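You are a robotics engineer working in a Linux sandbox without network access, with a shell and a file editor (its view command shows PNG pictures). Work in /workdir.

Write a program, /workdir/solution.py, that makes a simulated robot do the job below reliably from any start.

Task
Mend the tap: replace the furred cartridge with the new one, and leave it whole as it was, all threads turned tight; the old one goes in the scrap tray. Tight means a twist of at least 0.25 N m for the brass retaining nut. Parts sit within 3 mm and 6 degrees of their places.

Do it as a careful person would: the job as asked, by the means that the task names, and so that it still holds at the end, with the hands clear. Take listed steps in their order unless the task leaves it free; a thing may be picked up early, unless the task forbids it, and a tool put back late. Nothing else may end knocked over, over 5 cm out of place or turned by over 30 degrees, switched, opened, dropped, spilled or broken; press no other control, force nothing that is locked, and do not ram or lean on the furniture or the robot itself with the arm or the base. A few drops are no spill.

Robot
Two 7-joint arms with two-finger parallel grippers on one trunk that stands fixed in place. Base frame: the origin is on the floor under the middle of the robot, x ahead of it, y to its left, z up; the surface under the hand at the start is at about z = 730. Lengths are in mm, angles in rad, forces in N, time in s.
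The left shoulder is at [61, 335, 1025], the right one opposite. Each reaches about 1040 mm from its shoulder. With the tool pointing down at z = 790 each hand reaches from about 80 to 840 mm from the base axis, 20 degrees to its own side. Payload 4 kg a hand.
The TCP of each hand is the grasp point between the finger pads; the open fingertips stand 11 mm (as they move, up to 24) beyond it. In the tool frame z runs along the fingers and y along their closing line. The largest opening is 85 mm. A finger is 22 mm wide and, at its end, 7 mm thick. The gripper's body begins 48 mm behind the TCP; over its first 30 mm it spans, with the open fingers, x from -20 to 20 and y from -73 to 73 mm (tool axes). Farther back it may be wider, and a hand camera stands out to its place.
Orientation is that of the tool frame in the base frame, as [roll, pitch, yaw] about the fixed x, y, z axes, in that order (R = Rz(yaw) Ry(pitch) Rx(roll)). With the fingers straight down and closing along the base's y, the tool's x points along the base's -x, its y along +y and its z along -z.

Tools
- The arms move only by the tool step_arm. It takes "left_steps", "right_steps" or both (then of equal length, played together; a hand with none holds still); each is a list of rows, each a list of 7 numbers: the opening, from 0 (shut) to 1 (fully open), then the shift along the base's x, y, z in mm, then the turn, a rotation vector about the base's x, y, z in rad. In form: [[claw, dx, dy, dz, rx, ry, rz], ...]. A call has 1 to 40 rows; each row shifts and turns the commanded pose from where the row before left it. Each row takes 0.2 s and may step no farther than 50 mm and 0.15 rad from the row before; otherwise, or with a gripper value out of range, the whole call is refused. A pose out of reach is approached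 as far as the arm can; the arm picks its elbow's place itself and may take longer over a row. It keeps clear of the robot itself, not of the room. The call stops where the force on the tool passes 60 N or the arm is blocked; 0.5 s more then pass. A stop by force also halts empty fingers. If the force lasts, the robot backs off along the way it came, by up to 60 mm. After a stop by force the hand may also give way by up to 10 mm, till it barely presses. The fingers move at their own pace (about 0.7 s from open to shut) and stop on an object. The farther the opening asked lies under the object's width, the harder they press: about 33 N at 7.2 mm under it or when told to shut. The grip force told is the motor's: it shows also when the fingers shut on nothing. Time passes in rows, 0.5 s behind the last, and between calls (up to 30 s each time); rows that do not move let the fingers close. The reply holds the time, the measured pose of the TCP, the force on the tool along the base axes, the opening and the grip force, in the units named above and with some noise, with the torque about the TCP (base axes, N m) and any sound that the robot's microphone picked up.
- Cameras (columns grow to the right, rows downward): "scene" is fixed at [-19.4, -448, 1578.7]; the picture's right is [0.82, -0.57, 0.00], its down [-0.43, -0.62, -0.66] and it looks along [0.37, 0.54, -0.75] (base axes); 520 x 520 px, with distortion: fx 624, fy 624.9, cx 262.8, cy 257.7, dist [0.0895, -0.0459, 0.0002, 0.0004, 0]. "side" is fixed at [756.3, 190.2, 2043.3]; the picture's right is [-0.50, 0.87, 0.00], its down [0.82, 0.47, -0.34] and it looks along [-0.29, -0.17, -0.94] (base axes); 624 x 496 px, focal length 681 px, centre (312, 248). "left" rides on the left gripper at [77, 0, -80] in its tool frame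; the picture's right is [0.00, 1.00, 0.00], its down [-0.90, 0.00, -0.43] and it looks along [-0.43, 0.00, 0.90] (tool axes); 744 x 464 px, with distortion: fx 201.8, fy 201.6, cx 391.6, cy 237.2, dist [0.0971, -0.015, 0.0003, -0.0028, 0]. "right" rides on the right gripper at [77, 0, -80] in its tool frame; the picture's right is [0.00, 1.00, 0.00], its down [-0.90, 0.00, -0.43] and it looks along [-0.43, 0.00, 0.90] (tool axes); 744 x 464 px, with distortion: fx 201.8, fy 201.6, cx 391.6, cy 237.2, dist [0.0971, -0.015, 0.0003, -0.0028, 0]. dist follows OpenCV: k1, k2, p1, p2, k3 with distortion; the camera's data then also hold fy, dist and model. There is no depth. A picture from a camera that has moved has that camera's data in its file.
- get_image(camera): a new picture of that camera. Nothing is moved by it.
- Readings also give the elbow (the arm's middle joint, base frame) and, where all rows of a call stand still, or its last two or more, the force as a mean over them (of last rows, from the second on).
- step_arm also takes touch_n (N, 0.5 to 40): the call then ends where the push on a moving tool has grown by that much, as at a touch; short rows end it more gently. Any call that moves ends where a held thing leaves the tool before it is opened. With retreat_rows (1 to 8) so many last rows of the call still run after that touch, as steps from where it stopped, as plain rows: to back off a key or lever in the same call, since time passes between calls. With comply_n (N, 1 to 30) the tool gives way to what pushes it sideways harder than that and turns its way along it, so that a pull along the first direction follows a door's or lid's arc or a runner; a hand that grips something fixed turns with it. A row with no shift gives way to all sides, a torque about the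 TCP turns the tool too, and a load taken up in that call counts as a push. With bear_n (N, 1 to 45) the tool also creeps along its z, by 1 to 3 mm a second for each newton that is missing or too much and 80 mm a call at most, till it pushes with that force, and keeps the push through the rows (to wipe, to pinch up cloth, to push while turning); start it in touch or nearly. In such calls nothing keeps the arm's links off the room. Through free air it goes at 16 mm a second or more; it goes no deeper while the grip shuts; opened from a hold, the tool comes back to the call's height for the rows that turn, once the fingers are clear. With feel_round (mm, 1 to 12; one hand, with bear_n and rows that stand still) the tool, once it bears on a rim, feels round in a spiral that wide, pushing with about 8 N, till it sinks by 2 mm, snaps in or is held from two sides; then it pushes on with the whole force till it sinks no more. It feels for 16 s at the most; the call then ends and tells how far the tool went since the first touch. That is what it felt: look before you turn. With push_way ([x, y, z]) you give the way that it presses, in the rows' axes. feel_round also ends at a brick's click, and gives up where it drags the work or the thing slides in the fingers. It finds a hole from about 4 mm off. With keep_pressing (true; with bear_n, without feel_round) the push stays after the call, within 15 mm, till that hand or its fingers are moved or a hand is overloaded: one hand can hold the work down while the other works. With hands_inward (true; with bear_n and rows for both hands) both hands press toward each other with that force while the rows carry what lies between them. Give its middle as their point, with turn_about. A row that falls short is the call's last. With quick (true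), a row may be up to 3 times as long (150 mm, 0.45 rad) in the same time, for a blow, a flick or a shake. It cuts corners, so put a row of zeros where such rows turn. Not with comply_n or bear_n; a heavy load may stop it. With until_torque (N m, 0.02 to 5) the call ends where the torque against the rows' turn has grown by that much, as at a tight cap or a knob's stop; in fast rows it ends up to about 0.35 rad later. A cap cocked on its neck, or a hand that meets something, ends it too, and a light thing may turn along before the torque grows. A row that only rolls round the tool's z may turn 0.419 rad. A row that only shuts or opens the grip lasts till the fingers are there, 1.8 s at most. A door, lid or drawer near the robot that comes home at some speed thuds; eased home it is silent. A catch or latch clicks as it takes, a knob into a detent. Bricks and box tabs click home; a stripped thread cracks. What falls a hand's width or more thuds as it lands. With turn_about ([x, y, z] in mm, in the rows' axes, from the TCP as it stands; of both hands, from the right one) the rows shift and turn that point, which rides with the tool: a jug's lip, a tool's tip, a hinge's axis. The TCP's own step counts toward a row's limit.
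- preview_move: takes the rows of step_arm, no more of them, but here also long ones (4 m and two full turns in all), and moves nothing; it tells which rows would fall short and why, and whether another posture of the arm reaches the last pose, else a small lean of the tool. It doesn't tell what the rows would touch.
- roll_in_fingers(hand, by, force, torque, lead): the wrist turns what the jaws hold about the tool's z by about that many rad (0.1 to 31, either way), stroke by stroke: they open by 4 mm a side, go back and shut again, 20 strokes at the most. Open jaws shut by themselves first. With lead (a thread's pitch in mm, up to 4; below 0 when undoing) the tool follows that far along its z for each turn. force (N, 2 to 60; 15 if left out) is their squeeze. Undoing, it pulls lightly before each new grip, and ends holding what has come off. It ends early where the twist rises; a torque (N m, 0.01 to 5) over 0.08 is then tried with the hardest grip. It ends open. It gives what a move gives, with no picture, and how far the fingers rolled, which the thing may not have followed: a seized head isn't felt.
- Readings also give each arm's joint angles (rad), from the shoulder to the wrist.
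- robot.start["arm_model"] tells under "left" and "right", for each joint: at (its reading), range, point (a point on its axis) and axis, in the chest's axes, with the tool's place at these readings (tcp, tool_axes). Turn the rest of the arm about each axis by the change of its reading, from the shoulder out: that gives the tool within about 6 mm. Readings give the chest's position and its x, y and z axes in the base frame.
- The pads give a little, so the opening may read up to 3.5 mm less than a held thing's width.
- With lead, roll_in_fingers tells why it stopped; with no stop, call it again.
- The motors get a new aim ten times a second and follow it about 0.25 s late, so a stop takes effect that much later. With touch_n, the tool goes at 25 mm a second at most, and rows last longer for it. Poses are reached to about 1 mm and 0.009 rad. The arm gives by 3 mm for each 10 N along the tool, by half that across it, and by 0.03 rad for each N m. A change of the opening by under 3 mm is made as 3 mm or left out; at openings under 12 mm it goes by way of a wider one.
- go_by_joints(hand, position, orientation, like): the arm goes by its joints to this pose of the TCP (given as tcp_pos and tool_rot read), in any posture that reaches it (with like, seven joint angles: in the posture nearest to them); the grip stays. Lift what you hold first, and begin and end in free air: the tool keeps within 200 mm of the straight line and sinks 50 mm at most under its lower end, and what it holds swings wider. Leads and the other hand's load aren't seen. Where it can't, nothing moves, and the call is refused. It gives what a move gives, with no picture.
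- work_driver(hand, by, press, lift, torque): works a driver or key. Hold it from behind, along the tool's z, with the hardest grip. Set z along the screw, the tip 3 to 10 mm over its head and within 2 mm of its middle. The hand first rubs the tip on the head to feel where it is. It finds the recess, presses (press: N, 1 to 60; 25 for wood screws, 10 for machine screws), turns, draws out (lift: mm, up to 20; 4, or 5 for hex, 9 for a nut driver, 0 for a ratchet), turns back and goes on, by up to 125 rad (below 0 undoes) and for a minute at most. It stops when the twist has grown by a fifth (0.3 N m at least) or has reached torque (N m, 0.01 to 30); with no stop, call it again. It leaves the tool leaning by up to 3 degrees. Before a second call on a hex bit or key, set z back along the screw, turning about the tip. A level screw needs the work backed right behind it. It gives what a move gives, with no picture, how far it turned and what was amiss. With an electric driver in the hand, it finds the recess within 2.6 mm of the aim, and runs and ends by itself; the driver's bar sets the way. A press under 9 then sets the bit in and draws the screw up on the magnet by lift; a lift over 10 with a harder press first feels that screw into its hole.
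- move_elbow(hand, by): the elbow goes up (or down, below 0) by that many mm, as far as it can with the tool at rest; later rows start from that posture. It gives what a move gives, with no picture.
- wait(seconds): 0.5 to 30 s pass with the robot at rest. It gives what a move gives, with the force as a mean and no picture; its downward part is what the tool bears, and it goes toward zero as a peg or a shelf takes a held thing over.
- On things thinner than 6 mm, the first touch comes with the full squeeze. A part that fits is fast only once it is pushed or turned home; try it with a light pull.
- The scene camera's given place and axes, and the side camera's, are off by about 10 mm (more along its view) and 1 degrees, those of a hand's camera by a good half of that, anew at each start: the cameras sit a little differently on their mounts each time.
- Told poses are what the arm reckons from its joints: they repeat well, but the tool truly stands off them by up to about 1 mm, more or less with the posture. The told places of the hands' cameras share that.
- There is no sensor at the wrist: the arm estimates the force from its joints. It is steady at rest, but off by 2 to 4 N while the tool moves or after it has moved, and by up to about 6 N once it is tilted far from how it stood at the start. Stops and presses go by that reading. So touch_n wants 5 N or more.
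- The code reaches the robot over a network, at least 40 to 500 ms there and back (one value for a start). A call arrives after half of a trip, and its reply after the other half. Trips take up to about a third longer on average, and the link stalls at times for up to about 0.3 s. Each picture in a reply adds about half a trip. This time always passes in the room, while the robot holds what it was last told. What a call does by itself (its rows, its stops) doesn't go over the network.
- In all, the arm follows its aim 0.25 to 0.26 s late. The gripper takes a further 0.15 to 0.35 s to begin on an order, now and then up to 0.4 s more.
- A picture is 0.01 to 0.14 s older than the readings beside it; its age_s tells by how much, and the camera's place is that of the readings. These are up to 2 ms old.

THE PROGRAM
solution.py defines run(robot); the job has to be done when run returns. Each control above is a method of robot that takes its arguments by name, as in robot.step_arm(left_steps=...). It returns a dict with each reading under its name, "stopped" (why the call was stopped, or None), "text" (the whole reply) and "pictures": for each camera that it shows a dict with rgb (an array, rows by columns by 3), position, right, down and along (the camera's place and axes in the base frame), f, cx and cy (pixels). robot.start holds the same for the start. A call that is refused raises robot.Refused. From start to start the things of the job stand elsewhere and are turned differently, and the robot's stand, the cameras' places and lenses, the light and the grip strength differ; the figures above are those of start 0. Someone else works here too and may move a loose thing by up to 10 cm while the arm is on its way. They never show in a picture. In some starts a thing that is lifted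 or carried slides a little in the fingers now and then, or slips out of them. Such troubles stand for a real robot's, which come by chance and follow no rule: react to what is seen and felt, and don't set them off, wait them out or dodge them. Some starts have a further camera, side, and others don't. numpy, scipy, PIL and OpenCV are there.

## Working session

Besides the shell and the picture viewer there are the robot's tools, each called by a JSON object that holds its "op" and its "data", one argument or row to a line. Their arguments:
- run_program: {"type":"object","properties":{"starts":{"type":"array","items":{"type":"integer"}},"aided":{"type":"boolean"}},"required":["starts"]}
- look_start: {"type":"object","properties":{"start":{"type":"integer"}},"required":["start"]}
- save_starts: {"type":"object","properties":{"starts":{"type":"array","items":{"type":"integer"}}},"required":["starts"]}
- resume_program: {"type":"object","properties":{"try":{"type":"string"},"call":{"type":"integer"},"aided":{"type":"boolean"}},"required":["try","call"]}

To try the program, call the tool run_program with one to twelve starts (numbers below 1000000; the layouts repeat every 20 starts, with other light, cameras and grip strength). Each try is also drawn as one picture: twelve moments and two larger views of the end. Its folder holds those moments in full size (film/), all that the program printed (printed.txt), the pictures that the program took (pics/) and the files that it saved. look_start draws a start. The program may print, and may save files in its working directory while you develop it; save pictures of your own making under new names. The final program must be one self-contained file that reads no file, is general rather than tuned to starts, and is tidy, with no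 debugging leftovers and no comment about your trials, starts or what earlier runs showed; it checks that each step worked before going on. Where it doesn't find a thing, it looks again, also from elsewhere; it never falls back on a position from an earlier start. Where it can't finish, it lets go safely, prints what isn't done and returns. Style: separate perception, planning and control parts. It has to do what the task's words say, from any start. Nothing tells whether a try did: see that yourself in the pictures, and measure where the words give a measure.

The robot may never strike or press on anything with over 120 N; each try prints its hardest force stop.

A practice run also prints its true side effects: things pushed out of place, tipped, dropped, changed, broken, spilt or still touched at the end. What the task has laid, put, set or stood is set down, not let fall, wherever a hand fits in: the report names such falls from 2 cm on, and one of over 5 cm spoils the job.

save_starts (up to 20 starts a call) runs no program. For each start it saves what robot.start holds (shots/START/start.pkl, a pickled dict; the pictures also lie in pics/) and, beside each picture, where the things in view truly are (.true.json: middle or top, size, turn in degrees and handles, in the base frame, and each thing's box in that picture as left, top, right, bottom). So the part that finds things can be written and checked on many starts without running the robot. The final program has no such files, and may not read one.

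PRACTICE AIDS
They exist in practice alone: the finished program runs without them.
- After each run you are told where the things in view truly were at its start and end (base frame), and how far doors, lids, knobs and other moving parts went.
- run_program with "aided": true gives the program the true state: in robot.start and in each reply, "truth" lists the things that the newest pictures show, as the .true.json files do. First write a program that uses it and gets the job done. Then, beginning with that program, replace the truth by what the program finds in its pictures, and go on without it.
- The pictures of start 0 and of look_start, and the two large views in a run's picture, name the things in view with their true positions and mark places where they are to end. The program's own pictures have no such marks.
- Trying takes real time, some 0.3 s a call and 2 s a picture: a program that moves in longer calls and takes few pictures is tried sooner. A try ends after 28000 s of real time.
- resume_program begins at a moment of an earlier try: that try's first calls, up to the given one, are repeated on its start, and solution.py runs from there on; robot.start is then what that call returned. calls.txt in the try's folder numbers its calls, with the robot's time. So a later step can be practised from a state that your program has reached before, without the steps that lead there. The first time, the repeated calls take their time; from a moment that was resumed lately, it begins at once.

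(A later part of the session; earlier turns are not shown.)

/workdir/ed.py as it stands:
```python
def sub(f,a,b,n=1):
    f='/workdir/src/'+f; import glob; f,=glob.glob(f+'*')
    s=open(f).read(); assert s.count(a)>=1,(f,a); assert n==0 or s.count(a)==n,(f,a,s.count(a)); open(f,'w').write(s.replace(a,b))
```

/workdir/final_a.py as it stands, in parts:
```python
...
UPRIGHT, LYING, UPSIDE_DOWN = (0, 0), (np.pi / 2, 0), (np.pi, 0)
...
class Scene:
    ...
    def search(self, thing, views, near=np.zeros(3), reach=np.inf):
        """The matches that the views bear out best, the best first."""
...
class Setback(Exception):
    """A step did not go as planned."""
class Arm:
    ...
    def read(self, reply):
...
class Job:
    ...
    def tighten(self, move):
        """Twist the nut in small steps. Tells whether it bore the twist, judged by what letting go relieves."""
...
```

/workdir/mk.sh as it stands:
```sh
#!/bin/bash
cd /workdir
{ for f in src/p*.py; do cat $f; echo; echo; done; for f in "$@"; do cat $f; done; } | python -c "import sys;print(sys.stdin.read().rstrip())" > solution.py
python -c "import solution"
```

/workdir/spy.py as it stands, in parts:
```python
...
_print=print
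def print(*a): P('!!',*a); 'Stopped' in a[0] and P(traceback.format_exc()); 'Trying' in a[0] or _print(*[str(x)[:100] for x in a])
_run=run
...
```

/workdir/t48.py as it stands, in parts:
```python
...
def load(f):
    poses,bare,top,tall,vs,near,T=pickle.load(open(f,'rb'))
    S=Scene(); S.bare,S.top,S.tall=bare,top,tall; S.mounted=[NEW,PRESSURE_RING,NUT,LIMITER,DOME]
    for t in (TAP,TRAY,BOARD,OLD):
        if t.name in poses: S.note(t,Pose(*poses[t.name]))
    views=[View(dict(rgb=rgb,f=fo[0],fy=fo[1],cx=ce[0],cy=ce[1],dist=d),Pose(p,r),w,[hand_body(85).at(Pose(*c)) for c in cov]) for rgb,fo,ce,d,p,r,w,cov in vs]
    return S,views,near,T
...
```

View /workdir/view/lv.png

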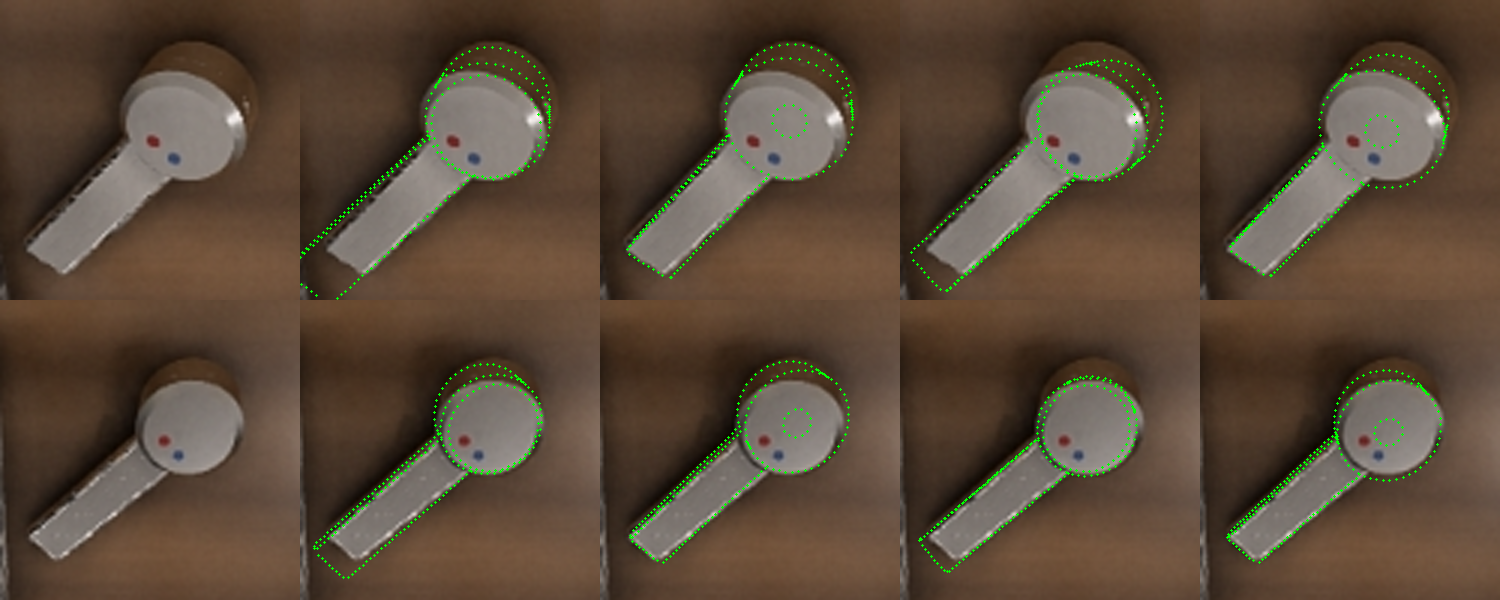

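```bash
cd /workdir && python - <<'E'
from ed import sub
sub('p4','''    "grey", 1, (UPRIGHT, (np.pi / 2, -0.12), (-np.pi / 2, -0.12), (np.pi, 0.03)), 138, ((11, 38),), 1.5)''',
'''    "grey", 1, (UPRIGHT, (0, -0.29), (np.pi / 2, -0.12), (-np.pi / 2, -0.12), (np.pi, 0.03)), 138, ((11, 38),), 1.5)''')
E
./mk.sh; python t48.py; grep -h "examine lever\|search lever" runs/0[2-4]*/out.txt | grep -o "tilt .*/[0-9]*" | sort | uniq -c | sort -k1 -n -r | head -30; cat hook.py
```

```text
{'name': 'chrome tap lever', 'centre': [557.0, -195.0, 739.0], 'size': [38.0, 101.0, 26.0], 'yaw': -134.0, 'tilt': 16, 'foot_top_z': [713.0, 765.0]}
m0.71(e0.71 w0.61 c0.63 s1.00) tilt 17 [ 568. -205.  744.]
m0.71(e0.71 w0.61 c0.63 s1.00) tilt 17 [ 568. -205.  744.]
m0.70(e0.70 w0.61 c0.63 s1.00) tilt 17 [ 568. -205.  744.]
m0.70(e0.70 w0.61 c0.63 s1.00) tilt 17 [ 568. -205.  744.]
m0.70(e0.70 w0.60 c0.62 s1.00) tilt 17 [ 568. -205.  744.]
m0.70(e0.70 w0.60 c0.62 s1.00) tilt 17 [ 568. -205.  744.]
m0.70(e0.70 w0.61 c0.63 s1.00) tilt 17 [ 568. -205.  744.]
m0.70(e0.70 w0.61 c0.63 s1.00) tilt 17 [ 568. -205.  744.]
askew m0.73(e0.73 w0.61 c0.64 s1.00) tilt 17 [ 567. -205.  741.]
askew m0.54(e0.60 w0.41 c0.67 s1.00) tilt 176 [ 564. -204.  739.]
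    186 tilt 0/0
     60 tilt 90/0
     60 tilt 178/0
     56 tilt 180/178
     38 tilt 0/90
     29 tilt 180/0
     24 tilt 90/90
     21 tilt 180/90
     12 tilt 180/177
     11 tilt 90/177
     10 tilt 0/177
      6 tilt 0/51
      6 tilt 0/16
      4 tilt 180/51
      1 tilt 99/90
      1 tilt 53/51
      1 tilt 20/16
      1 tilt 170/178
      1 tilt 17/16
      1 tilt 167/0
      1 tilt 164/0
      1 tilt 160/0
      1 tilt 16/16
      1 tilt 159/0
      1 tilt 154/0
      1 tilt 0/1

RNG=[None]; DROPS=[0]
def HOOK(s,n,kw,tag):
    if RNG[0] is None: RNG[0]=np.random.default_rng(int(s.start['pictures']['scene']['rgb'].sum()))
    rng=RNG[0]
    if n!='step_arm' or DROPS[0]>=7: return
    lift=tag.endswith('advance/take') and kw.get('touch_n')==14
    carry=tag.endswith(('set_down/travel','insert/travel'))
    if not(lift and rng.random()<.1 or carry and rng.random()<.36): return
    key=[k for k in kw if k.endswith('_steps')][0]; rows=kw[key]; h=key[:-6]
    k=int(rng.integers(1,len(rows)+1)); DROPS[0]+=1
    r=s.r.step_arm(**{**kw,key:rows[:k]}); op=r[h+'_opening']
    s.r.step_arm(**{key:[[min(1,(op+8)/85),0,0,0,0,0,0]]})
    r=dict(s.r.step_arm(**{key:[[0,0,0,0,0,0,0]]})); s.n+=2
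    r['stopped']='x'*28+'DROPPED by hook'; P('!! DROP',tag,k,len(rows),r[h+'_tcp_pos'],op)
    return r
```

```bash
cd /workdir && python - <<'E'
from ed import sub
sub('p8','''            elif self.tighten(move):
                if stroke < 2:
                    raise Setback("the nut sits cocked on its thread")
                return
''','''            elif (twist := self.tighten(move)) > self.TIGHT:
                if stroke < 2:
                    raise Setback("the nut sits cocked on its thread")
                print(f"The nut is tight at {twist:.2f} N m.")
                return
''')
sub('p8','''Tells whether it bore the twist, judged by what letting go relieves."""''','''Gives the twist that it bore, judged by what letting go relieves."""''')
sub('p8','return taut - arm.twist > self.TIGHT','return taut - arm.twist')
E
sed -i "s/'Trying' in a\[0\] or _print/'Trying' in a[0] or 'tight at' in a[0] or _print/" spy.py; ./mk.sh spy.py hook.py
```

```text
(no output)
```

{"op": "run_program", "data": {
  "starts": [182,187,189,191,193,196,198,199],
  "aided": true
}}

```text
start 182: the program ran to its end; ended at 1175 s after 630 calls; force stops 0; side effects: none; picture: runs/052_start182/film.png
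truly, at the start (base frame, mm): new cartridge middle [367.0, 184.0, 769.0], turned 95.0 degrees; chrome dome cover middle [531.0, -70.0, 845.0], turned -90.0 degrees; chrome tap lever middle [500.0, -70.0, 881.0], turned -90.0 degrees; scrap tray top [505.0, -385.0, 734.0], turned -85.0 degrees; spares board middle [499.0, 164.0, 734.0], turned -71.0 degrees; scrap tray middle [505.0, -385.0, 744.0], turned -85.0 degrees; mixer tap body middle [515.0, -70.0, 783.0], turned -90.0 degrees
truly, at the end (base frame, mm): new cartridge middle [532.0, -70.0, 841.0], turned 94.0 degrees; red limiter ring middle [531.0, -71.0, 855.0], turned 0.0 degrees; brass retaining nut middle [531.0, -70.0, 838.0], turned -92.0 degrees; chrome dome cover middle [531.0, -70.0, 845.0], turned -90.0 degrees; chrome tap lever middle [500.0, -70.0, 881.0], turned -91.0 degrees; furred cartridge middle [505.0, -384.0, 773.0], turned -90.0 degrees; scrap tray top [505.0, -385.0, 734.0], turned -85.0 degrees; scrap tray middle [505.0, -385.0, 744.0], turned -85.0 degrees; spares board middle [499.0, 164.0, 734.0], turned -71.0 degrees; mixer tap body middle [516.0, -70.0, 783.0], turned -90.0 degrees
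The tap is mended.

start 187: the program ran to its end; ended at 1304 s after 660 calls; force stops 0; side effects: none; picture: runs/052_start187/film.png
truly, at the start (base frame, mm): new cartridge middle [374.0, 402.0, 777.0], turned -66.0 degrees; chrome dome cover middle [481.0, 80.0, 845.0], turned -90.0 degrees; chrome tap lever middle [450.0, 80.0, 881.0], turned -90.0 degrees; scrap tray top [388.0, -233.0, 734.0], turned -97.0 degrees; spares board middle [405.0, 396.0, 734.0], turned -100.0 degrees; mixer tap body middle [465.0, 80.0, 783.0], turned -90.0 degrees; scrap tray middle [388.0, -233.0, 744.0], turned -97.0 degrees; mixer tap leaflet middle [781.0, 146.0, 863.0], turned -100.0 degrees
truly, at the end (base frame, mm): new cartridge middle [482.0, 80.0, 841.0], turned -67.0 degrees; red limiter ring middle [481.0, 81.0, 855.0], turned -90.0 degrees; chrome dome cover middle [481.0, 80.0, 845.0], turned -90.0 degrees; chrome tap lever middle [450.0, 80.0, 881.0], turned -90.0 degrees; furred cartridge middle [380.0, -232.0, 752.0], turned 90.0 degrees; scrap tray top [388.0, -233.0, 734.0], turned -97.0 degrees; spares board middle [405.0, 396.0, 734.0], turned -100.0 degrees; scrap tray middle [388.0, -233.0, 744.0], turned -97.0 degrees; mixer tap body middle [465.0, 80.0, 783.0], turned -90.0 degrees; mixer tap leaflet middle [781.0, 146.0, 863.0], turned -100.0 degrees
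The tap is mended.

start 189: the program ran to its end; ended at 1760 s after 703 calls; force stops 0; side effects: none; picture: runs/052_start189/film.png
truly, at the start (base frame, mm): new cartridge middle [373.0, 127.0, 769.0], turned -105.0 degrees; chrome dome cover middle [531.0, -120.0, 845.0], turned -90.0 degrees; chrome tap lever middle [500.0, -120.0, 881.0], turned -90.0 degrees; scrap tray top [549.0, -430.0, 734.0], turned -100.0 degrees; spares board middle [513.0, 153.0, 734.0], turned -68.0 degrees; scrap tray middle [549.0, -430.0, 744.0], turned -100.0 degrees; mixer tap body middle [515.0, -120.0, 783.0], turned -90.0 degrees
truly, at the end (base frame, mm): new cartridge middle [531.0, -120.0, 841.0], turned -106.0 degrees; red limiter ring middle [531.0, -120.0, 855.0], turned -70.0 degrees; brass retaining nut middle [531.0, -120.0, 838.0], turned -114.0 degrees; chrome dome cover middle [531.0, -120.0, 845.0], turned -116.0 degrees; chrome tap lever middle [457.0, -165.0, 754.0], turned -109.0 degrees; furred cartridge middle [550.0, -429.0, 773.0], turned -90.0 degrees; scrap tray top [549.0, -430.0, 734.0], turned -100.0 degrees; scrap tray middle [549.0, -430.0, 744.0], turned -100.0 degrees; mixer tap body middle [515.0, -120.0, 783.0], turned -90.0 degrees; spares board middle [513.0, 153.0, 734.0], turned -68.0 degrees
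Stopped: the lever could not be brought to its place. Not done: fit the lever, check the tray.

start 191: the program ran to its end; ended at 1384 s after 663 calls; force stops 0; side effects: none; picture: runs/052_start191/film.png
truly, at the start (base frame, mm): new cartridge middle [309.0, 318.0, 769.0], turned -158.0 degrees; chrome dome cover middle [481.0, -20.0, 845.0], turned -90.0 degrees; chrome tap lever middle [450.0, -20.0, 881.0], turned -90.0 degrees; scrap tray top [337.0, -271.0, 734.0], turned -76.0 degrees; mixer tap leaflet middle [734.0, -118.0, 863.0], turned -83.0 degrees; mixer tap body middle [465.0, -20.0, 783.0], turned -90.0 degrees; scrap tray middle [337.0, -271.0, 744.0], turned -76.0 degrees; spares board middle [509.0, 208.0, 734.0], turned -91.0 degrees
truly, at the end (base frame, mm): new cartridge middle [482.0, -20.0, 841.0], turned -169.0 degrees; chrome dome cover middle [481.0, -20.0, 845.0], turned -90.0 degrees; chrome tap lever middle [450.0, -19.0, 881.0], turned -93.0 degrees; furred cartridge middle [337.0, -272.0, 773.0], turned -90.0 degrees; scrap tray top [337.0, -271.0, 734.0], turned -76.0 degrees; spares board middle [509.0, 208.0, 734.0], turned -91.0 degrees; scrap tray middle [337.0, -271.0, 744.0], turned -76.0 degrees; mixer tap leaflet middle [734.0, -118.0, 863.0], turned -83.0 degrees
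The tap is mended.

start 193: the program ran to its end; ended at 13600 s after 2394 calls; force stops 0; side effects: none; picture: runs/052_start193/film.png
truly, at the start (base frame, mm): new cartridge middle [534.0, 270.0, 769.0], turned 174.0 degrees; chrome dome cover middle [481.0, -120.0, 845.0], turned -90.0 degrees; chrome tap lever middle [450.0, -120.0, 881.0], turned -90.0 degrees; scrap tray top [439.0, -395.0, 734.0], turned -100.0 degrees; spares board middle [410.0, 215.0, 734.0], turned -57.0 degrees; scrap tray middle [439.0, -395.0, 744.0], turned -100.0 degrees; mixer tap body middle [465.0, -120.0, 783.0], turned -90.0 degrees; mixer tap leaflet middle [775.0, -188.0, 863.0], turned -99.0 degrees
truly, at the end (base frame, mm): new cartridge middle [482.0, -120.0, 841.0], turned 173.0 degrees; chrome dome cover middle [481.0, -120.0, 845.0], turned -90.0 degrees; chrome tap lever middle [450.0, -120.0, 881.0], turned -90.0 degrees; furred cartridge middle [431.0, -392.0, 751.0], turned 91.0 degrees; scrap tray top [439.0, -395.0, 734.0], turned -100.0 degrees; scrap tray middle [439.0, -395.0, 744.0], turned -100.0 degrees; spares board middle [410.0, 215.0, 734.0], turned -57.0 degrees; mixer tap body middle [465.0, -120.0, 783.0], turned -90.0 degrees; mixer tap leaflet middle [775.0, -188.0, 863.0], turned -99.0 degrees
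The tap is mended.

start 196: the program ran to its end; ended at 1909 s after 846 calls; force stops 0; side effects: none; picture: runs/052_start196/film.png
truly, at the start (base frame, mm): new cartridge middle [309.0, 185.0, 747.0], turned 67.0 degrees; chrome dome cover middle [431.0, -70.0, 845.0], turned -90.0 degrees; chrome tap lever middle [400.0, -70.0, 881.0], turned -90.0 degrees; scrap tray top [390.0, -321.0, 734.0], turned -110.0 degrees; spares board middle [422.0, 165.0, 734.0], turned -111.0 degrees; mixer tap body middle [415.0, -70.0, 783.0], turned -90.0 degrees; mixer tap leaflet middle [696.0, -198.0, 863.0], turned -79.0 degrees; scrap tray middle [390.0, -321.0, 744.0], turned -110.0 degrees
truly, at the end (base frame, mm): new cartridge middle [431.0, -70.0, 841.0], turned 40.0 degrees; chrome dome cover middle [430.0, -70.0, 845.0], turned -154.0 degrees; chrome tap lever middle [400.0, -76.0, 881.0], turned -79.0 degrees; furred cartridge middle [390.0, -321.0, 773.0], turned -76.0 degrees; scrap tray top [390.0, -321.0, 734.0], turned -110.0 degrees; scrap tray middle [390.0, -321.0, 744.0], turned -110.0 degrees; mixer tap leaflet middle [696.0, -198.0, 863.0], turned -79.0 degrees; spares board middle [422.0, 165.0, 734.0], turned -111.0 degrees; mixer tap body middle [415.0, -73.0, 783.0], turned -79.0 degrees
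The tap is mended.

start 198: the program ran to its end; ended at 969 s after 613 calls; force stops 0; side effects: none; picture: runs/052_start198/film.png
truly, at the start (base frame, mm): new cartridge middle [628.0, 307.0, 769.0], turned -9.0 degrees; chrome dome cover middle [581.0, -20.0, 845.0], turned -90.0 degrees; chrome tap lever middle [550.0, -20.0, 881.0], turned -90.0 degrees; scrap tray top [490.0, -342.0, 734.0], turned -83.0 degrees; spares board middle [478.0, 224.0, 734.0], turned -76.0 degrees; mixer tap body middle [565.0, -20.0, 783.0], turned -90.0 degrees; scrap tray middle [490.0, -342.0, 744.0], turned -83.0 degrees
truly, at the end (base frame, mm): new cartridge middle [582.0, -20.0, 841.0], turned -10.0 degrees; chrome dome cover middle [581.0, -20.0, 845.0], turned -120.0 degrees; chrome tap lever middle [550.0, -19.0, 881.0], turned -91.0 degrees; furred cartridge middle [491.0, -342.0, 773.0], turned -90.0 degrees; scrap tray top [490.0, -342.0, 734.0], turned -83.0 degrees; scrap tray middle [490.0, -342.0, 744.0], turned -83.0 degrees; spares board middle [478.0, 224.0, 734.0], turned -76.0 degrees
The tap is mended.

start 199: the program ran to its end; ended at 3132 s after 1049 calls; force stops 0; side effects: none; picture: runs/052_start199/film.png
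truly, at the start (base frame, mm): new cartridge middle [455.0, 315.0, 777.0], turned -128.0 degrees; chrome dome cover middle [481.0, -20.0, 845.0], turned -90.0 degrees; chrome tap lever middle [450.0, -20.0, 881.0], turned -90.0 degrees; scrap tray top [464.0, -338.0, 734.0], turned -87.0 degrees; mixer tap body middle [465.0, -20.0, 783.0], turned -90.0 degrees; scrap tray middle [464.0, -338.0, 744.0], turned -87.0 degrees; mixer tap leaflet middle [737.0, -1.0, 863.0], turned -94.0 degrees; spares board middle [486.0, 294.0, 734.0], turned -109.0 degrees
truly, at the end (base frame, mm): new cartridge middle [462.0, -29.0, 841.0], turned -124.0 degrees; chrome dome cover middle [462.0, -29.0, 845.0], turned -86.0 degrees; chrome tap lever middle [430.0, -31.0, 881.0], turned -87.0 degrees; furred cartridge middle [424.0, -258.0, 751.0], turned 89.0 degrees; scrap tray top [432.0, -258.0, 734.0], turned -92.0 degrees; spares board middle [486.0, 294.0, 734.0], turned -109.0 degrees; scrap tray middle [432.0, -258.0, 744.0], turned -92.0 degrees; mixer tap body middle [446.0, -30.0, 783.0], turned -87.0 degrees
The tap is mended.
```

```bash
cd /workdir; for s in 189 193 196 199; do echo == $s; grep -n "!!" runs/052_start$s/out.txt | cut -c1-125 | sed 's/Trying again: //; s/advance.//' | awk '{k=$0; sub(/^[0-9]+:/,"",k)} k!=p{print} {p=k}' | head -42; done
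```

```text
== 189
83:!! DROP take 11 15 [522.9, -119.2, 909.6] 58.0
85:!! the left hand did not arrive (xxxxxxxxxxxxxxxxxxxxxxxxxxxxDROPPED by hook)
161:!! DROP take 5 11 [531.1, -119.0, 899.3] 31.7
163:!! the right hand did not arrive (xxxxxxxxxxxxxxxxxxxxxxxxxxxxDROPPED by hook)
189:!! DROP set_down/travel 9 13 [529.0, -7.4, 825.6] 31.7
191:!! the right hand did not arrive (xxxxxxxxxxxxxxxxxxxxxxxxxxxxDROPPED by hook)
222:!! DROP set_down/travel 6 12 [531.1, 3.9, 785.5] 31.0
224:!! the right hand did not arrive (xxxxxxxxxxxxxxxxxxxxxxxxxxxxDROPPED by hook)
338:!! DROP set_down/travel 6 18 [577.1, -188.5, 957.1] 34.9
340:!! the right hand did not arrive (xxxxxxxxxxxxxxxxxxxxxxxxxxxxDROPPED by hook)
555:!! The nut is tight at 0.51 N m.
661:!! DROP mount/insert/travel 8 13 [493.7, -167.9, 922.3] 38.2
663:!! the right hand did not arrive (xxxxxxxxxxxxxxxxxxxxxxxxxxxxDROPPED by hook)
678:!! there is no way to move the lever
823:!! Stopped: the lever could not be brought to its place. Not done: fit the lever, check the tray.
== 193
45:!! DROP take 1 5 [471.6, -119.8, 915.3] 38.1
47:!! the left hand did not arrive (xxxxxxxxxxxxxxxxxxxxxxxxxxxxDROPPED by hook)
349:!! there is no way to move the lever
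2489:!! the fingers shut to 9.9 mm on the lever
2664:!! DROP set_down/travel 20 23 [466.0, 92.0, 786.2] 49.9
2666:!! the right hand did not arrive (xxxxxxxxxxxxxxxxxxxxxxxxxxxxDROPPED by hook)
2694:!! DROP take 3 5 [456.6, 98.5, 766.9] 49.5
2696:!! the left hand did not arrive (xxxxxxxxxxxxxxxxxxxxxxxxxxxxDROPPED by hook)
2746:!! DROP set_down/travel 14 18 [559.4, -255.7, 956.7] 34.8
2748:!! the right hand did not arrive (xxxxxxxxxxxxxxxxxxxxxxxxxxxxDROPPED by hook)
2775:!! DROP set_down/travel 5 8 [559.5, -234.6, 797.5] 34.8
2777:!! the right hand did not arrive (xxxxxxxxxxxxxxxxxxxxxxxxxxxxDROPPED by hook)
2826:!! DROP set_down/travel 1 17 [480.9, -119.8, 918.6] 22.0
2828:!! the right hand did not arrive (xxxxxxxxxxxxxxxxxxxxxxxxxxxxDROPPED by hook)
2855:!! DROP set_down/travel 8 17 [464.9, -232.9, 834.2] 22.0
2857:!! the right hand did not arrive (xxxxxxxxxxxxxxxxxxxxxxxxxxxxDROPPED by hook)
3028:!! The nut is tight at 0.62 N m.
3044:!! the limiter ring is not where it was
3180:!! The tap is mended.
== 196
163:!! the right hand did not arrive (stopped in row 10 (right hand): the held thing left the tool; the command
217:!! DROP set_down/travel 13 13 [285.3, -24.7, 787.6] 34.0
219:!! the right hand did not arrive (xxxxxxxxxxxxxxxxxxxxxxxxxxxxDROPPED by hook)
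258:!! DROP set_down/travel 1 5 [282.7, -21.3, 785.2] 33.6
260:!! the right hand did not arrive (xxxxxxxxxxxxxxxxxxxxxxxxxxxxDROPPED by hook)
290:!! DROP take 4 5 [282.1, -27.4, 770.4] 34.0
292:!! the right hand did not arrive (xxxxxxxxxxxxxxxxxxxxxxxxxxxxDROPPED by hook)
351:!! DROP set_down/travel 13 16 [395.4, -298.2, 840.7] 21.6
353:!! the right hand did not arrive (xxxxxxxxxxxxxxxxxxxxxxxxxxxxDROPPED by hook)
583:!! The nut is tight at 0.66 N m.
642:!! DROP mount/insert/travel 1 14 [271.6, -166.4, 798.8] 58.0
644:!! the left hand did not arrive (xxxxxxxxxxxxxxxxxxxxxxxxxxxxDROPPED by hook)
675:!! DROP mount/insert/travel 14 14 [395.0, -70.5, 931.8] 58.0
677:!! the left hand did not arrive (xxxxxxxxxxxxxxxxxxxxxxxxxxxxDROPPED by hook)
697:!! the dome cover is not where it was
726:!! the dome cover is not in the fingers as it was
796:!! the lever is not between the fingers as it should be
847:!! DROP mount/insert/travel 13 14 [403.1, -69.4, 924.9] 37.9
849:!! the left hand did not arrive (xxxxxxxxxxxxxxxxxxxxxxxxxxxxDROPPED by hook)
910:!! the lever is not between the fingers as it should be
994:!! The tap is mended.
== 199
50:!! DROP set_down/travel 6 13 [473.7, 48.5, 911.4] 38.1
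52:!! the right hand did not arrive (xxxxxxxxxxxxxxxxxxxxxxxxxxxxDROPPED by hook)
83:!! the left hand did not arrive (None)
144:!! the lever is not where it was
170:!! there is no way to move the lever
326:!! DROP set_down/travel 5 19 [416.5, -20.3, 935.2] 20.1
328:!! the right hand did not arrive (xxxxxxxxxxxxxxxxxxxxxxxxxxxxDROPPED by hook)
407:!! DROP set_down/travel 9 14 [364.6, -104.3, 859.6] 57.6
409:!! the left hand did not arrive (xxxxxxxxxxxxxxxxxxxxxxxxxxxxDROPPED by hook)
527:!! DROP set_down/travel 20 24 [315.0, 43.5, 816.3] 49.6
529:!! the right hand did not arrive (xxxxxxxxxxxxxxxxxxxxxxxxxxxxDROPPED by hook)
601:!! DROP set_down/travel 16 18 [465.3, -336.7, 830.5] 21.9
603:!! the right hand did not arrive (xxxxxxxxxxxxxxxxxxxxxxxxxxxxDROPPED by hook)
637:!! the scrap tray is not where it was
674:!! DROP take 2 5 [399.0, -245.0, 772.9] 37.2
676:!! the right hand did not arrive (xxxxxxxxxxxxxxxxxxxxxxxxxxxxDROPPED by hook)
705:!! DROP take 4 5 [401.2, -240.2, 780.3] 37.2
707:!! the right hand did not arrive (xxxxxxxxxxxxxxxxxxxxxxxxxxxxDROPPED by hook)
819:!! the right hand did not arrive (stopped in row 3 (right hand): the force on the tool changed by as much a
891:!! the left hand did not arrive (stopped in row 5 (left hand): the held thing left the tool; the commanded 
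956:!! the left hand did not arrive (stopped in row 6 (left hand): the held thing left the tool; the commanded 
1110:!! The nut is tight at 0.50 N m.
1250:!! The tap is mended.
```

```bash
cd /workdir && sed -n '45,349p' runs/052_start193/out.txt | grep '^\*\|!!' | cut -c1-150 | awk 'NR<=22 || NR>150' | head -40; echo; grep -c "no way" runs/052_start193/out.txt;  sed -n '2470,2530p' runs/052_start193/out.txt | grep '^\*\|!!' | cut -c1-150 | head -16; echo == 189;  sed -n '663,700p' runs/052_start189/out.txt | grep '^\*\|!!\|preview' | cut -c1-150 | head
```

```text
!! DROP advance/take 1 5 [471.6, -119.8, 915.3] 38.1
!! Trying again: the left hand did not arrive (xxxxxxxxxxxxxxxxxxxxxxxxxxxxDROPPED by hook)
* search lever ['m0.27(e0.28 w0.35 c0.78 s0.57) [ 407. -132.  759.]'] err [ -31.7  -23.7 -112.6] tilt 178/28 102s
* search lever ['m0.17(e0.17 w0.13 c0.89 s0.98) [ 444. -181.  759.]'] err [  10.4  -61.8 -112.6] tilt 178/28 32s
* examine lever False m0.19(e0.21 w0.15 c0.93 s0.62) 
* search lever ['m0.20(e0.20 w0.20 c0.95 s0.72) [ 499. -125.  762.]'] err [  50.5  -19.3 -115.9] tilt 17/28 30s
* examine lever False m0.11(e0.24 w0.27 c0.93 s0.28) 
* search lever ['m0.22(e0.25 w0.17 c0.73 s0.62) [408. -95. 762.]'] err [ -54.5   21.3 -111.5] tilt 0/28 28s
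* examine lever False m0.18(e0.18 w0.15 c0.95 s0.63) 
* search lever ['m0.22(e0.24 w0.17 c0.81 s0.63) [ 456. -130.  762.]'] err [  -6.4   -7.9 -115.9] tilt 17/28 26s
* examine lever False m0.17(e0.34 w0.20 c0.87 s0.39) 
* search lever ['m0.20(e0.20 w0.20 c0.93 s0.72) [ 499. -123.  759.]'] err [  50.4  -17.7 -112.6] tilt 178/28 29s
* examine lever False m0.11(e0.22 w0.18 c0.85 s0.29) 
* search lever ['m0.18(e0.18 w0.18 c0.76 s0.84) [436. -70. 762.]'] err [  -8.4   36.2 -115.9] tilt 17/28 27s
* examine lever False m0.11(e0.12 w0.08 c0.92 s0.62) 
* search lever ['m0.24(e0.24 w0.19 c0.95 s0.91) [ 419. -266.  741.]'] err [ -42.5 -140.6 -131.1] tilt 178/28 84s
* search lever ['m0.04(e0.20 w0.08 c0.16 s1.00) [ 445. -312.  747.]'] err [  11.4 -193.1 -128.1] tilt 90/28 7s
* examine lever False m-0.01(e0.04 w-0.01 c0.66 s0.98) 
* search lever ['m0.22(e0.30 w0.17 c0.69 s0.72) [546. -81. 744.]'] err [  99.2   25.2 -134.4] tilt 17/28 34s
* examine lever False m-0.07(e0.29 w-0.06 c0.55 s0.68) 
* search lever ['m0.21(e0.21 w0.21 c0.96 s0.60) [ 496. -131.  759.]'] err [  50.   -25.5 -112.6] tilt 178/28 23s
* examine lever False m0.17(e0.33 w0.28 c0.94 s0.30) 

8
* plan lever left [ 467. -120.  895.] [-0.03 -0.02 -0.66] -> [596.  36. 730.] 0 True   0.1s
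* follow tap True m0.37(e0.37 w0.34 c0.84 s2.10) err [-0.9  1.  -0.5] tilt 0/0 0s
* follow lever True m0.61(e0.62 w0.47 c0.74 s1.00) err [-1.7 -1.  -1.1] tilt 27/30 0s
* plan lever left [ 467. -120.  895.] [ 0.01  0.01 -0.66] -> [596.  15. 730.] 0 True   0.1s
!! Trying again: the fingers shut to 9.9 mm on the lever
* search lever ['m0.66(e0.75 w0.51 c0.83 s0.96) [ 390. -182.  741.]'] err [-1.5  0.5  0.9] tilt 178/178 80s
* search lever ['m0.52(e0.57 w0.60 c0.84 s0.54) [ 404. -169.  741.]'] err [24.4 25.8  0.9] tilt 178/178 27s
* examine lever True m0.45(e0.45 w0.47 c0.88 s0.64) err [24.4 25.8  0.9] tilt 178/178
* plan lever right [ 387. -166.  775.] [-0.52  0.   -0.  ] -> [ 350. -231.  756.] 180 False drag  0.4s
* follow lever True m0.50(e0.56 w0.58 c0.84 s0.54) err [23.9 23.4  0.9] tilt 178/178 0s
* plan lever right [ 387. -166.  775.] [-0.52  0.   -0.  ] -> [ 350. -231.  756.] 180 False drag  0.4s
* search lever ['m0.80(e0.84 w0.62 c0.83 s1.00) [ 360. -236.  741.]'] err [-1.2  0.6  0.9] tilt 178/178 75s
* search lever ['m0.75(e0.75 w0.64 c0.71 s1.00) [ 360. -237.  741.]'] err [-1.2 -0.2  0.9] tilt 178/178 16s
* examine lever True m0.53(e0.60 w0.41 c0.73 s1.00) err [-1.2 -0.2  0.9] tilt 178/178
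* plan lever right [ 357. -220.  757.] [-1.39  0.   -0.  ] -> [ 450.    0. 1030.] 90 True  handover 0.4s
* follow lever True m0.65(e0.66 w0.50 c0.71 s1.00) err [-0.8  0.5  0.9] tilt 178/178 0s
== 189
!! Trying again: the right hand did not arrive (xxxxxxxxxxxxxxxxxxxxxxxxxxxxDROPPED by hook)
* search lever ['m0.39(e0.51 w0.30 c0.81 s0.76) [ 462. -167.  744.]'] err [ -8.4   2.6 -15.4] tilt 17/34 91s
* search lever ['m0.27(e0.30 w0.21 c0.69 s1.00) [ 466. -167.  762.]'] err [-4.3  2.8  3.1] tilt 17/34 29s
* examine lever True m0.22(e0.23 w0.17 c0.90 s0.87) err [ 0.1  0.7 -2.2] tilt 34/34
!! Trying again: there is no way to move the lever
* search lever ['m0.43(e0.53 w0.33 c0.82 s0.75) [ 464. -167.  744.]'] err [ -6.5   2.6 -15.4] tilt 17/34 75s
* search lever ['m0.25(e0.26 w0.20 c0.69 s1.00) [ 466. -167.  762.]'] err [-4.6  2.4  3.1] tilt 17/34 28s
* examine lever True m0.23(e0.23 w0.18 c0.85 s0.98) err [-0.1  0.4 -2.5] tilt 35/34
!! Trying again: there is no way to move the lever
* search lever ['m0.41(e0.52 w0.32 c0.82 s0.75) [ 463. -167.  744.]'] err [ -6.9   2.7 -15.4] tilt 17/34 84s
```

```bash
cd /workdir && python - <<'E'
import glob,pickle,numpy as np
from PIL import Image,ImageDraw
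import re
def pics(s,lines):
    out=[]; L=open(f'runs/052_start{s}/out.txt').read().split('\n'); ps=sorted(glob.glob(f'runs/052_start{s}/pics/*.png'),key=lambda p:int(p.split('/')[-1].split('_')[0]))
    ps=[p for p in ps if not p.split('/')[-1].startswith('000')]
    for ln in lines:
        while not re.search(r' pic(\d+)',L[ln]): ln+=1
        out.append((s,ln,ps[int(re.search(r' pic(\d+)',L[ln])[1])]))
    return out
P=pics(193,[48,57,59])+pics(189,[664,672,674])+pics(199,[53,62,90])
W=Image.new('RGB',(3*500,3*312))
for i,(s,ln,p) in enumerate(P):
    im=Image.open(p).convert('RGB').resize((500,312)); ImageDraw.Draw(im).text((5,5),f'{s} line {ln}',fill='yellow'); W.paste(im,(i%3*500,i//3*312))
W.save('view/m.png')
E
```

```text
(no output)
```

View /workdir/view/m.png

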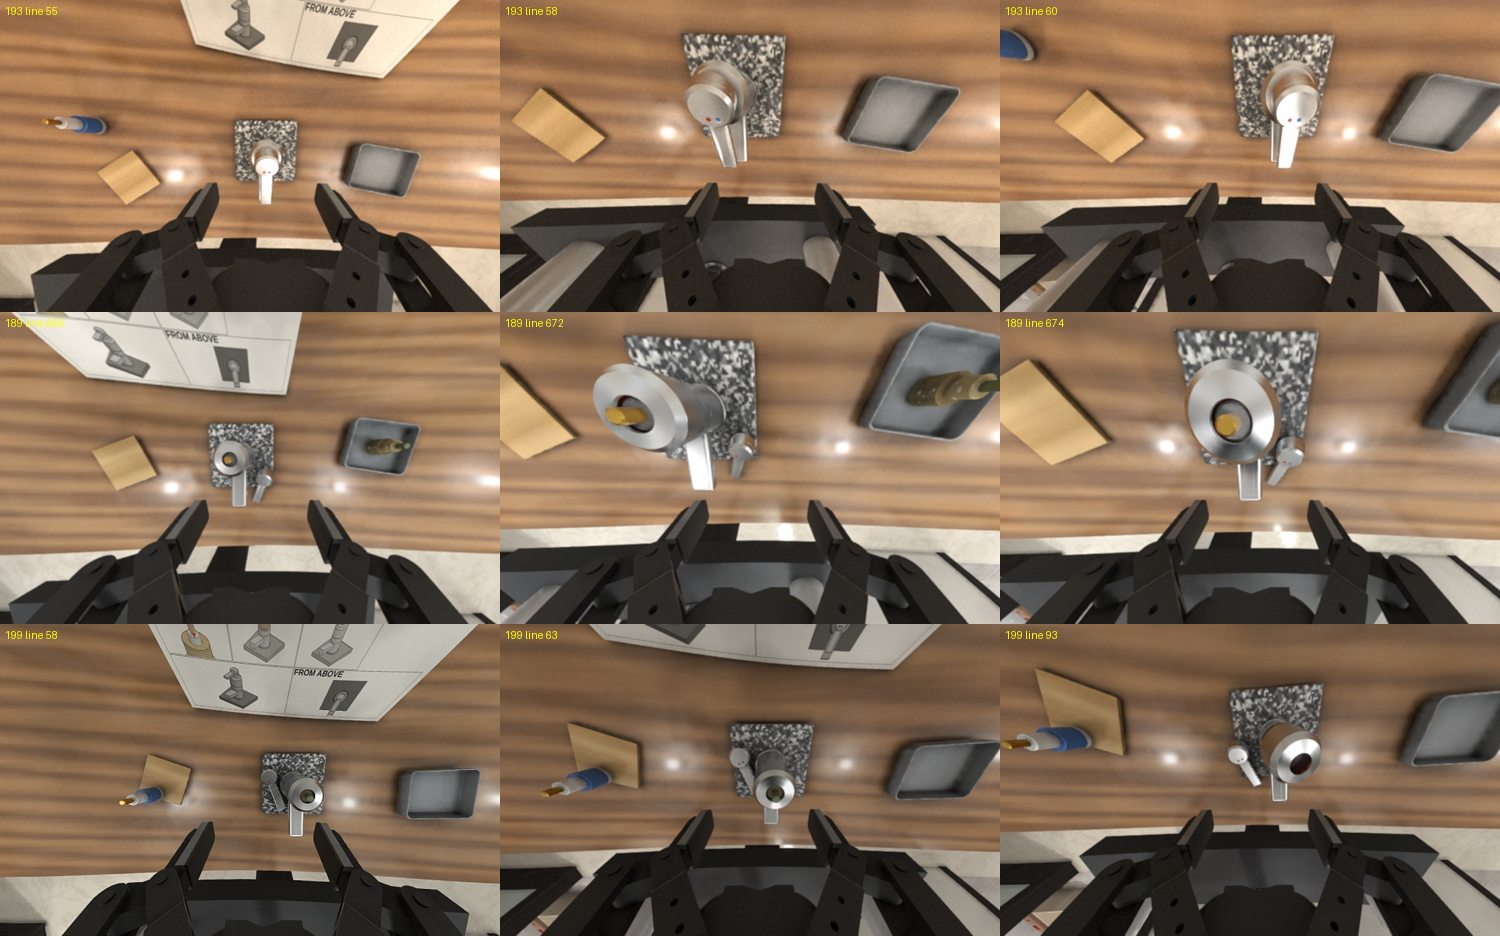

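```bash
cd /workdir && grep -B3 "no way to move" runs/052_start193/out.txt | grep '^\* exam' | cut -c1-130; echo == 199; sed -n '64,200p' runs/052_start199/out.txt | grep '^\* plan\|^\* exam\|!!\|drag\|follow tap' | cut -c1-150 | head -30; sed -n '76,84p;812,819p' runs/052_start199/out.txt | cut -c1-150; python - <<'E'
import pickle,numpy as np
for s in (199,196):
    L=pickle.load(open(f'/workdir/runs/052_start{s}/log.pkl','rb')); last=None; prev=''
    for i,(tag,r) in enumerate(L):
        for t in r.get('truth') or []:
            if t['name']=='mixer tap body':
                c=np.r_[t['centre'][:2],t['yaw']]
                if last is not None and np.abs(c-last).max()>2: print(s,i,tag,prev,last,c)
                last=c; prev=f'(prev {i} {tag})'
    del L
E
```

```text
* examine lever True m0.15(e0.15 w0.16 c0.95 s0.61) err [-2.   1.1 -3.6] tilt 29/28
* examine lever True m0.43(e0.47 w0.33 c0.76 s1.00) err [-1.7  1.4 -2.9] tilt 32/28
* examine lever True m0.06(e0.20 w0.19 c0.79 s0.17) err [-1.7  1.  -2.6] tilt 31/28
* examine lever True m0.16(e0.16 w0.13 c0.96 s0.63) err [-2.2  1.2 -3.6] tilt 29/28
* examine lever True m0.18(e0.18 w0.19 c0.95 s0.62) err [-1.4  1.2 -2.2] tilt 32/28
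* examine lever True m0.20(e0.20 w0.16 c0.95 s0.74) err [-1.7  1.3 -2.9] tilt 32/28
* examine lever True m0.50(e0.50 w0.39 c0.74 s1.00) err [-1.5  0.8 -2.6] tilt 29/28
== 199
* examine lever True m0.47(e0.57 w0.36 c0.89 s0.98) err [-0.7  0.3 -1.5] tilt 0/0
* plan lever left [512.  43. 775.] [-2.75 -0.11  0.28] -> [ 453. -181.  730.] 0 True   0.1s
* plan lever left [512.  44. 775.] [-2.73 -0.12  0.28] -> [ 453. -181.  730.] 0 True   0.1s
!! Trying again: the left hand did not arrive (None)
* examine lever True m0.68(e0.70 w0.53 c0.78 s1.00) err [-0.3  0.2 -2.8] tilt 21/20
* plan lever right [438.  41. 802.] [-0.52  0.   -0.  ] -> [438. 116. 730.] 0 False drag  0.2s
* plan lever right [439.  42. 802.] [-0.52  0.   -0.  ] -> [440. 118. 730.] 0 False drag  0.1s
  #93 t356 advance/drag r [438.2, 42.8, 851.4] F [-0.3, 0.2, -0.5] Tz 0.11 op 0.0   
  #94 t361 advance/drag r [438.4, 41.9, 796.3] F [-0.2, 0.3, 0.0] Tz 0.07 op 0.0 d): the force on the tool changed by as mu  
  #95 t365 advance/drag r [440.1, 116.2, 753.2] F [-1.6, -7.5, 11.5] Tz 0.01 op 0.0   
  #96 t366 advance/drag r [438.6, 118.2, 801.6] F [-1.6, 0.6, -0.1] Tz -0.2 op 0.0   
* examine lever False m0.26(e0.26 w0.22 c0.77 s0.69) 
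* examine lever False m0.16(e0.16 w0.13 c0.69 s0.96) 
* examine lever True m0.36(e0.36 w0.31 c0.80 s0.68) err [-20.6 -83.4  -1.7] tilt 155/90
* plan lever left [356. -22. 772.] [-3.1   0.03  0.  ] -> [ 450.    0. 1030.] 90 True  handover 0.2s
!! Trying again: the lever is not where it was
* examine lever False m0.22(e0.22 w0.21 c0.91 s0.70) 
* examine lever True m0.23(e0.23 w0.23 c0.67 s0.75) err [-20.1 -95.2   1.3] tilt 104/90
* plan lever left [352. -38. 782.] [-0.05  0.23 -0.31] -> [ 450.    0. 1030.] 90 True  handover 0.5s
!! Trying again: there is no way to move the lever
* examine lever False m0.22(e0.22 w0.24 c0.87 s0.64) 
* examine lever False m0.23(e0.30 w0.24 c0.65 s0.46) 
* examine lever False m0.22(e0.26 w0.23 c0.48 s0.50) 
  #66 t230 advance/take l [511.6, 43.2, 825.4] F [-1.2, 0.3, -2.1] Tz 0.05 op 58.5   
  #67 t233 advance/take l [511.6, 44.3, 783.0] F [-1.1, -0.8, -1.9] Tz 0.09 op 58.5   
  #68 t234 advance/take l [511.8, 43.9, 775.8] F [-0.5, -1.4, -1.8] Tz -0.11 op 58.5   
  #69 t236 advance/take l [511.7, 43.4, 775.9] F [1.2, 0.1, -3.4] Tz 0.03 op 38.1   
  #70 pic11 advance/take/look/picture
* gripped lever True m0.60(e0.60 w0.70 c0.72 s0.96) err [ 0.3 -0.2 -1.5] tilt 0/0 moved [ 0.5 -0.4  0. ]
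  #71 t241 advance/take l [455.7, 49.4, 791.0] F [8.4, 5.8, -3.1] Tz 0.68 op 38.1   
!! Trying again: the left hand did not arrive (None)
  #72 t243 let_go l [455.3, 53.9, 789.1] F [-1.9, 5.0, -2.3] Tz 0.19 op 52.4   
  #673 t2429 advance/approach/travel r [421.5, -232.5, 821.8] F [1.2, -1.8, -0.5] Tz 0.05 op 55.3   
  #674 pic144 advance/approach/look/picture
* follow furred cartridge True m0.61(e0.61 w0.63 c0.70 s0.98) err [0.2 0.7 0.1] tilt 90/90 0s
* plan furred cartridge right [ 422. -233.  767.] [ 1.17  0.61 -0.26] -> [ 448. -287.  751.] 90 True   0.1s
  #676 t2432 advance/take r [422.2, -232.7, 817.9] F [0.7, -1.8, 0.5] Tz -0.03 op 55.3   
  #677 t2434 advance/take r [421.9, -231.8, 775.4] F [1.3, -1.1, 0.0] Tz 0.1 op 55.3   
  #678 t2436 advance/take r [421.5, -231.9, 772.9] F [2.7, -0.6, 0.3] Tz 0.27 op 55.3 ): the force on the tool changed by as muc  
!! Trying again: the right hand did not arrive (stopped in row 3 (right hand): the force on the tool changed by as much as was asked; the commanded po
199 64 advance/take (prev 63 pic advance/take/look/picture) [465. -20. -90.] [448. -25. -86.]
199 66 let_go (prev 65 let_go) [448. -25. -86.] [446. -29. -87.]
196 157 advance/take/unscrew (prev 156 advance/take/unscrew/regrip) [415. -70. -90.] [415. -73. -78.]
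```

```bash
cd /workdir && grep -n "unscrew" runs/052_start196/out.txt | cut -c1-135 | sed 's/advance.take.//' | head -40; python - <<'E'
import pickle,numpy as np
L=pickle.load(open('/workdir/runs/052_start196/log.pkl','rb'))
for i in range(120,165):
    tag,r=L[i]
    if 'unscrew' in tag and 'regrip' not in tag:
        print(i,[(t['name'][:5],t['centre'],t['yaw']) for t in r.get('truth') or [] if t['name'][:5] in('mixer','brass') and 'leaf' not in t['name']])
E
```

```text
129:  #109 t215 unscrew/regrip r [430.8, -70.0, 851.6] F [-0.5, -0.9, -1.6] Tz -0.2 op 70.0   
130:  #110 t217 unscrew/regrip r [431.3, -69.3, 851.5] F [-0.6, -0.3, -1.5] Tz -0.22 op 70.0   
131:  #111 t218 unscrew/regrip r [431.6, -69.8, 851.4] F [-0.1, 0.0, -0.1] Tz -0.23 op 70.0   
132:  #112 t219 unscrew/regrip r [431.0, -71.0, 851.8] F [-0.8, 0.9, 1.9] Tz -0.14 op 70.0   
133:  #113 t221 unscrew/regrip r [431.4, -70.9, 852.0] F [3.4, 0.0, 1.8] Tz -0.23 op 49.6   
134:  #114 t225 unscrew r [430.6, -69.9, 853.0] F [2.1, -1.3, 0.6] Tz -0.39 op 49.6   
135:  #115 t226 unscrew r [430.6, -69.9, 853.0] F [4.0, 1.1, -8.1] Tz -0.33 op 49.6   
136:  #116 t226 unscrew r [430.6, -69.9, 853.0] F [2.0, -1.2, 0.9] Tz -0.32 op 49.6   
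137:  #117 t228 unscrew/regrip r [430.5, -70.6, 852.8] F [1.5, -0.2, 1.6] Tz -0.17 op 70.0   
138:  #118 t232 unscrew/regrip r [431.0, -70.5, 852.3] F [-0.7, -0.7, -0.9] Tz -0.16 op 70.0   
139:  #119 t234 unscrew/regrip r [431.2, -70.4, 852.3] F [2.5, -0.6, 0.7] Tz -0.25 op 49.1   
140:  #120 t237 unscrew r [430.9, -70.3, 853.2] F [3.0, 0.5, -1.7] Tz -0.11 op 49.1   
141:  #121 t238 unscrew r [430.9, -70.3, 853.2] F [3.2, 0.6, -7.9] Tz -0.18 op 49.1   
142:  #122 t239 unscrew r [430.9, -70.3, 853.2] F [0.9, -1.4, 1.3] Tz -0.18 op 49.1   
143:  #123 t240 unscrew/regrip r [430.9, -70.3, 853.3] F [-1.3, -1.4, -0.9] Tz -0.13 op 70.4   
144:  #124 t244 unscrew/regrip r [431.0, -70.3, 853.3] F [0.2, 0.3, 1.2] Tz -0.26 op 70.4   
145:  #125 t246 unscrew/regrip r [431.1, -70.6, 853.2] F [1.1, 0.4, -0.1] Tz -0.19 op 50.0   
146:  #126 t250 unscrew r [431.0, -70.4, 853.9] F [-0.7, -0.9, -4.4] Tz -0.19 op 50.0   
147:  #127 t251 unscrew r [431.1, -70.4, 853.9] F [0.2, 0.0, -12.0] Tz -0.19 op 50.0   
148:  #128 t252 unscrew r [431.1, -70.4, 853.9] F [-1.2, -1.7, -5.5] Tz -0.19 op 50.0   
149:  #129 t253 unscrew/regrip r [431.1, -70.3, 854.0] F [-1.0, -2.0, -1.9] Tz -0.13 op 70.0   
150:  #130 t257 unscrew/regrip r [430.7, -70.0, 854.9] F [-0.8, -1.1, -0.8] Tz -0.29 op 70.0   
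151:  #131 t259 unscrew/regrip r [431.0, -70.4, 854.7] F [-0.9, -1.4, -0.6] Tz -0.32 op 50.0   
152:  #132 t263 unscrew r [431.4, -70.5, 855.3] F [3.3, -0.8, -1.7] Tz -0.36 op 49.6   
153:  #133 t264 unscrew r [431.3, -70.4, 855.3] F [4.2, 0.4, -9.4] Tz -0.33 op 49.6   
154:  #134 t265 unscrew r [431.2, -70.3, 855.3] F [0.8, -1.7, 0.3] Tz -0.3 op 49.6   
155:  #135 t266 unscrew/regrip r [431.2, -70.5, 855.4] F [-0.2, 0.1, 0.0] Tz -0.34 op 70.0   
156:  #136 t270 unscrew/regrip r [431.4, -70.3, 855.8] F [0.0, 0.2, 0.2] Tz -0.24 op 70.0   
157:  #137 t271 unscrew/regrip r [430.2, -70.2, 855.8] F [0.0, 0.4, -2.1] Tz -0.3 op 70.0   
158:  #138 t272 unscrew/regrip r [430.2, -70.2, 855.8] F [-0.1, 0.4, -2.1] Tz -0.29 op 70.0   
159:  #139 t274 unscrew/regrip r [431.1, -70.5, 855.7] F [1.4, -0.9, -2.8] Tz -0.15 op 49.1   
160:  #140 t278 unscrew r [430.6, -70.7, 857.3] F [1.0, 0.3, -1.9] Tz -0.06 op 49.1   
161:  #141 t278 unscrew r [430.5, -70.6, 860.9] F [0.0, -1.2, -2.4] Tz -0.25 op 49.1   
189:  #164 t322 unscrew/regrip r [430.5, -71.2, 856.0] F [-0.3, 0.2, -0.2] Tz -0.09 op 70.4   
190:  #165 t324 unscrew/regrip r [430.3, -70.9, 856.0] F [-0.9, -2.3, -0.6] Tz -0.27 op 70.4   
191:  #166 t325 unscrew/regrip r [430.6, -70.1, 856.0] F [-0.6, -0.8, 0.9] Tz -0.1 op 70.4   
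192:  #167 t327 unscrew/regrip r [431.1, -70.2, 856.0] F [-1.2, -1.4, -0.6] Tz -0.16 op 49.6   
193:  #168 t331 unscrew r [431.3, -70.6, 857.7] F [-0.8, -0.5, 0.1] Tz -0.97 op 50.0   
194:  #169 t332 unscrew r [431.4, -70.1, 861.7] F [-0.8, 1.0, -0.7] Tz -0.3 op 50.0   
120 [('brass', [431.0, -70.0, 841.0], -88.0), ('mixer', [415.0, -70.0, 783.0], -90.0)]
124 [('brass', [431.0, -70.0, 842.0], 152.0), ('mixer', [415.0, -70.0, 783.0], -90.0)]
125 [('brass', [431.0, -70.0, 842.0], 152.0), ('mixer', [415.0, -70.0, 783.0], -90.0)]
126 [('brass', [431.0, -70.0, 842.0], 152.0), ('mixer', [415.0, -70.0, 783.0], -90.0)]
132 [('brass', [431.0, -70.0, 844.0], 33.0), ('mixer', [415.0, -70.0, 783.0], -90.0)]
133 [('brass', [431.0, -70.0, 847.0], 33.0), ('mixer', [415.0, -70.0, 783.0], -90.0)]
157 [('brass', [430.0, -70.0, 843.0], 46.0), ('mixer', [415.0, -73.0, 783.0], -78.0)]
158 [('brass', [431.0, -69.0, 847.0], 47.0), ('mixer', [415.0, -73.0, 783.0], -78.0)]
```

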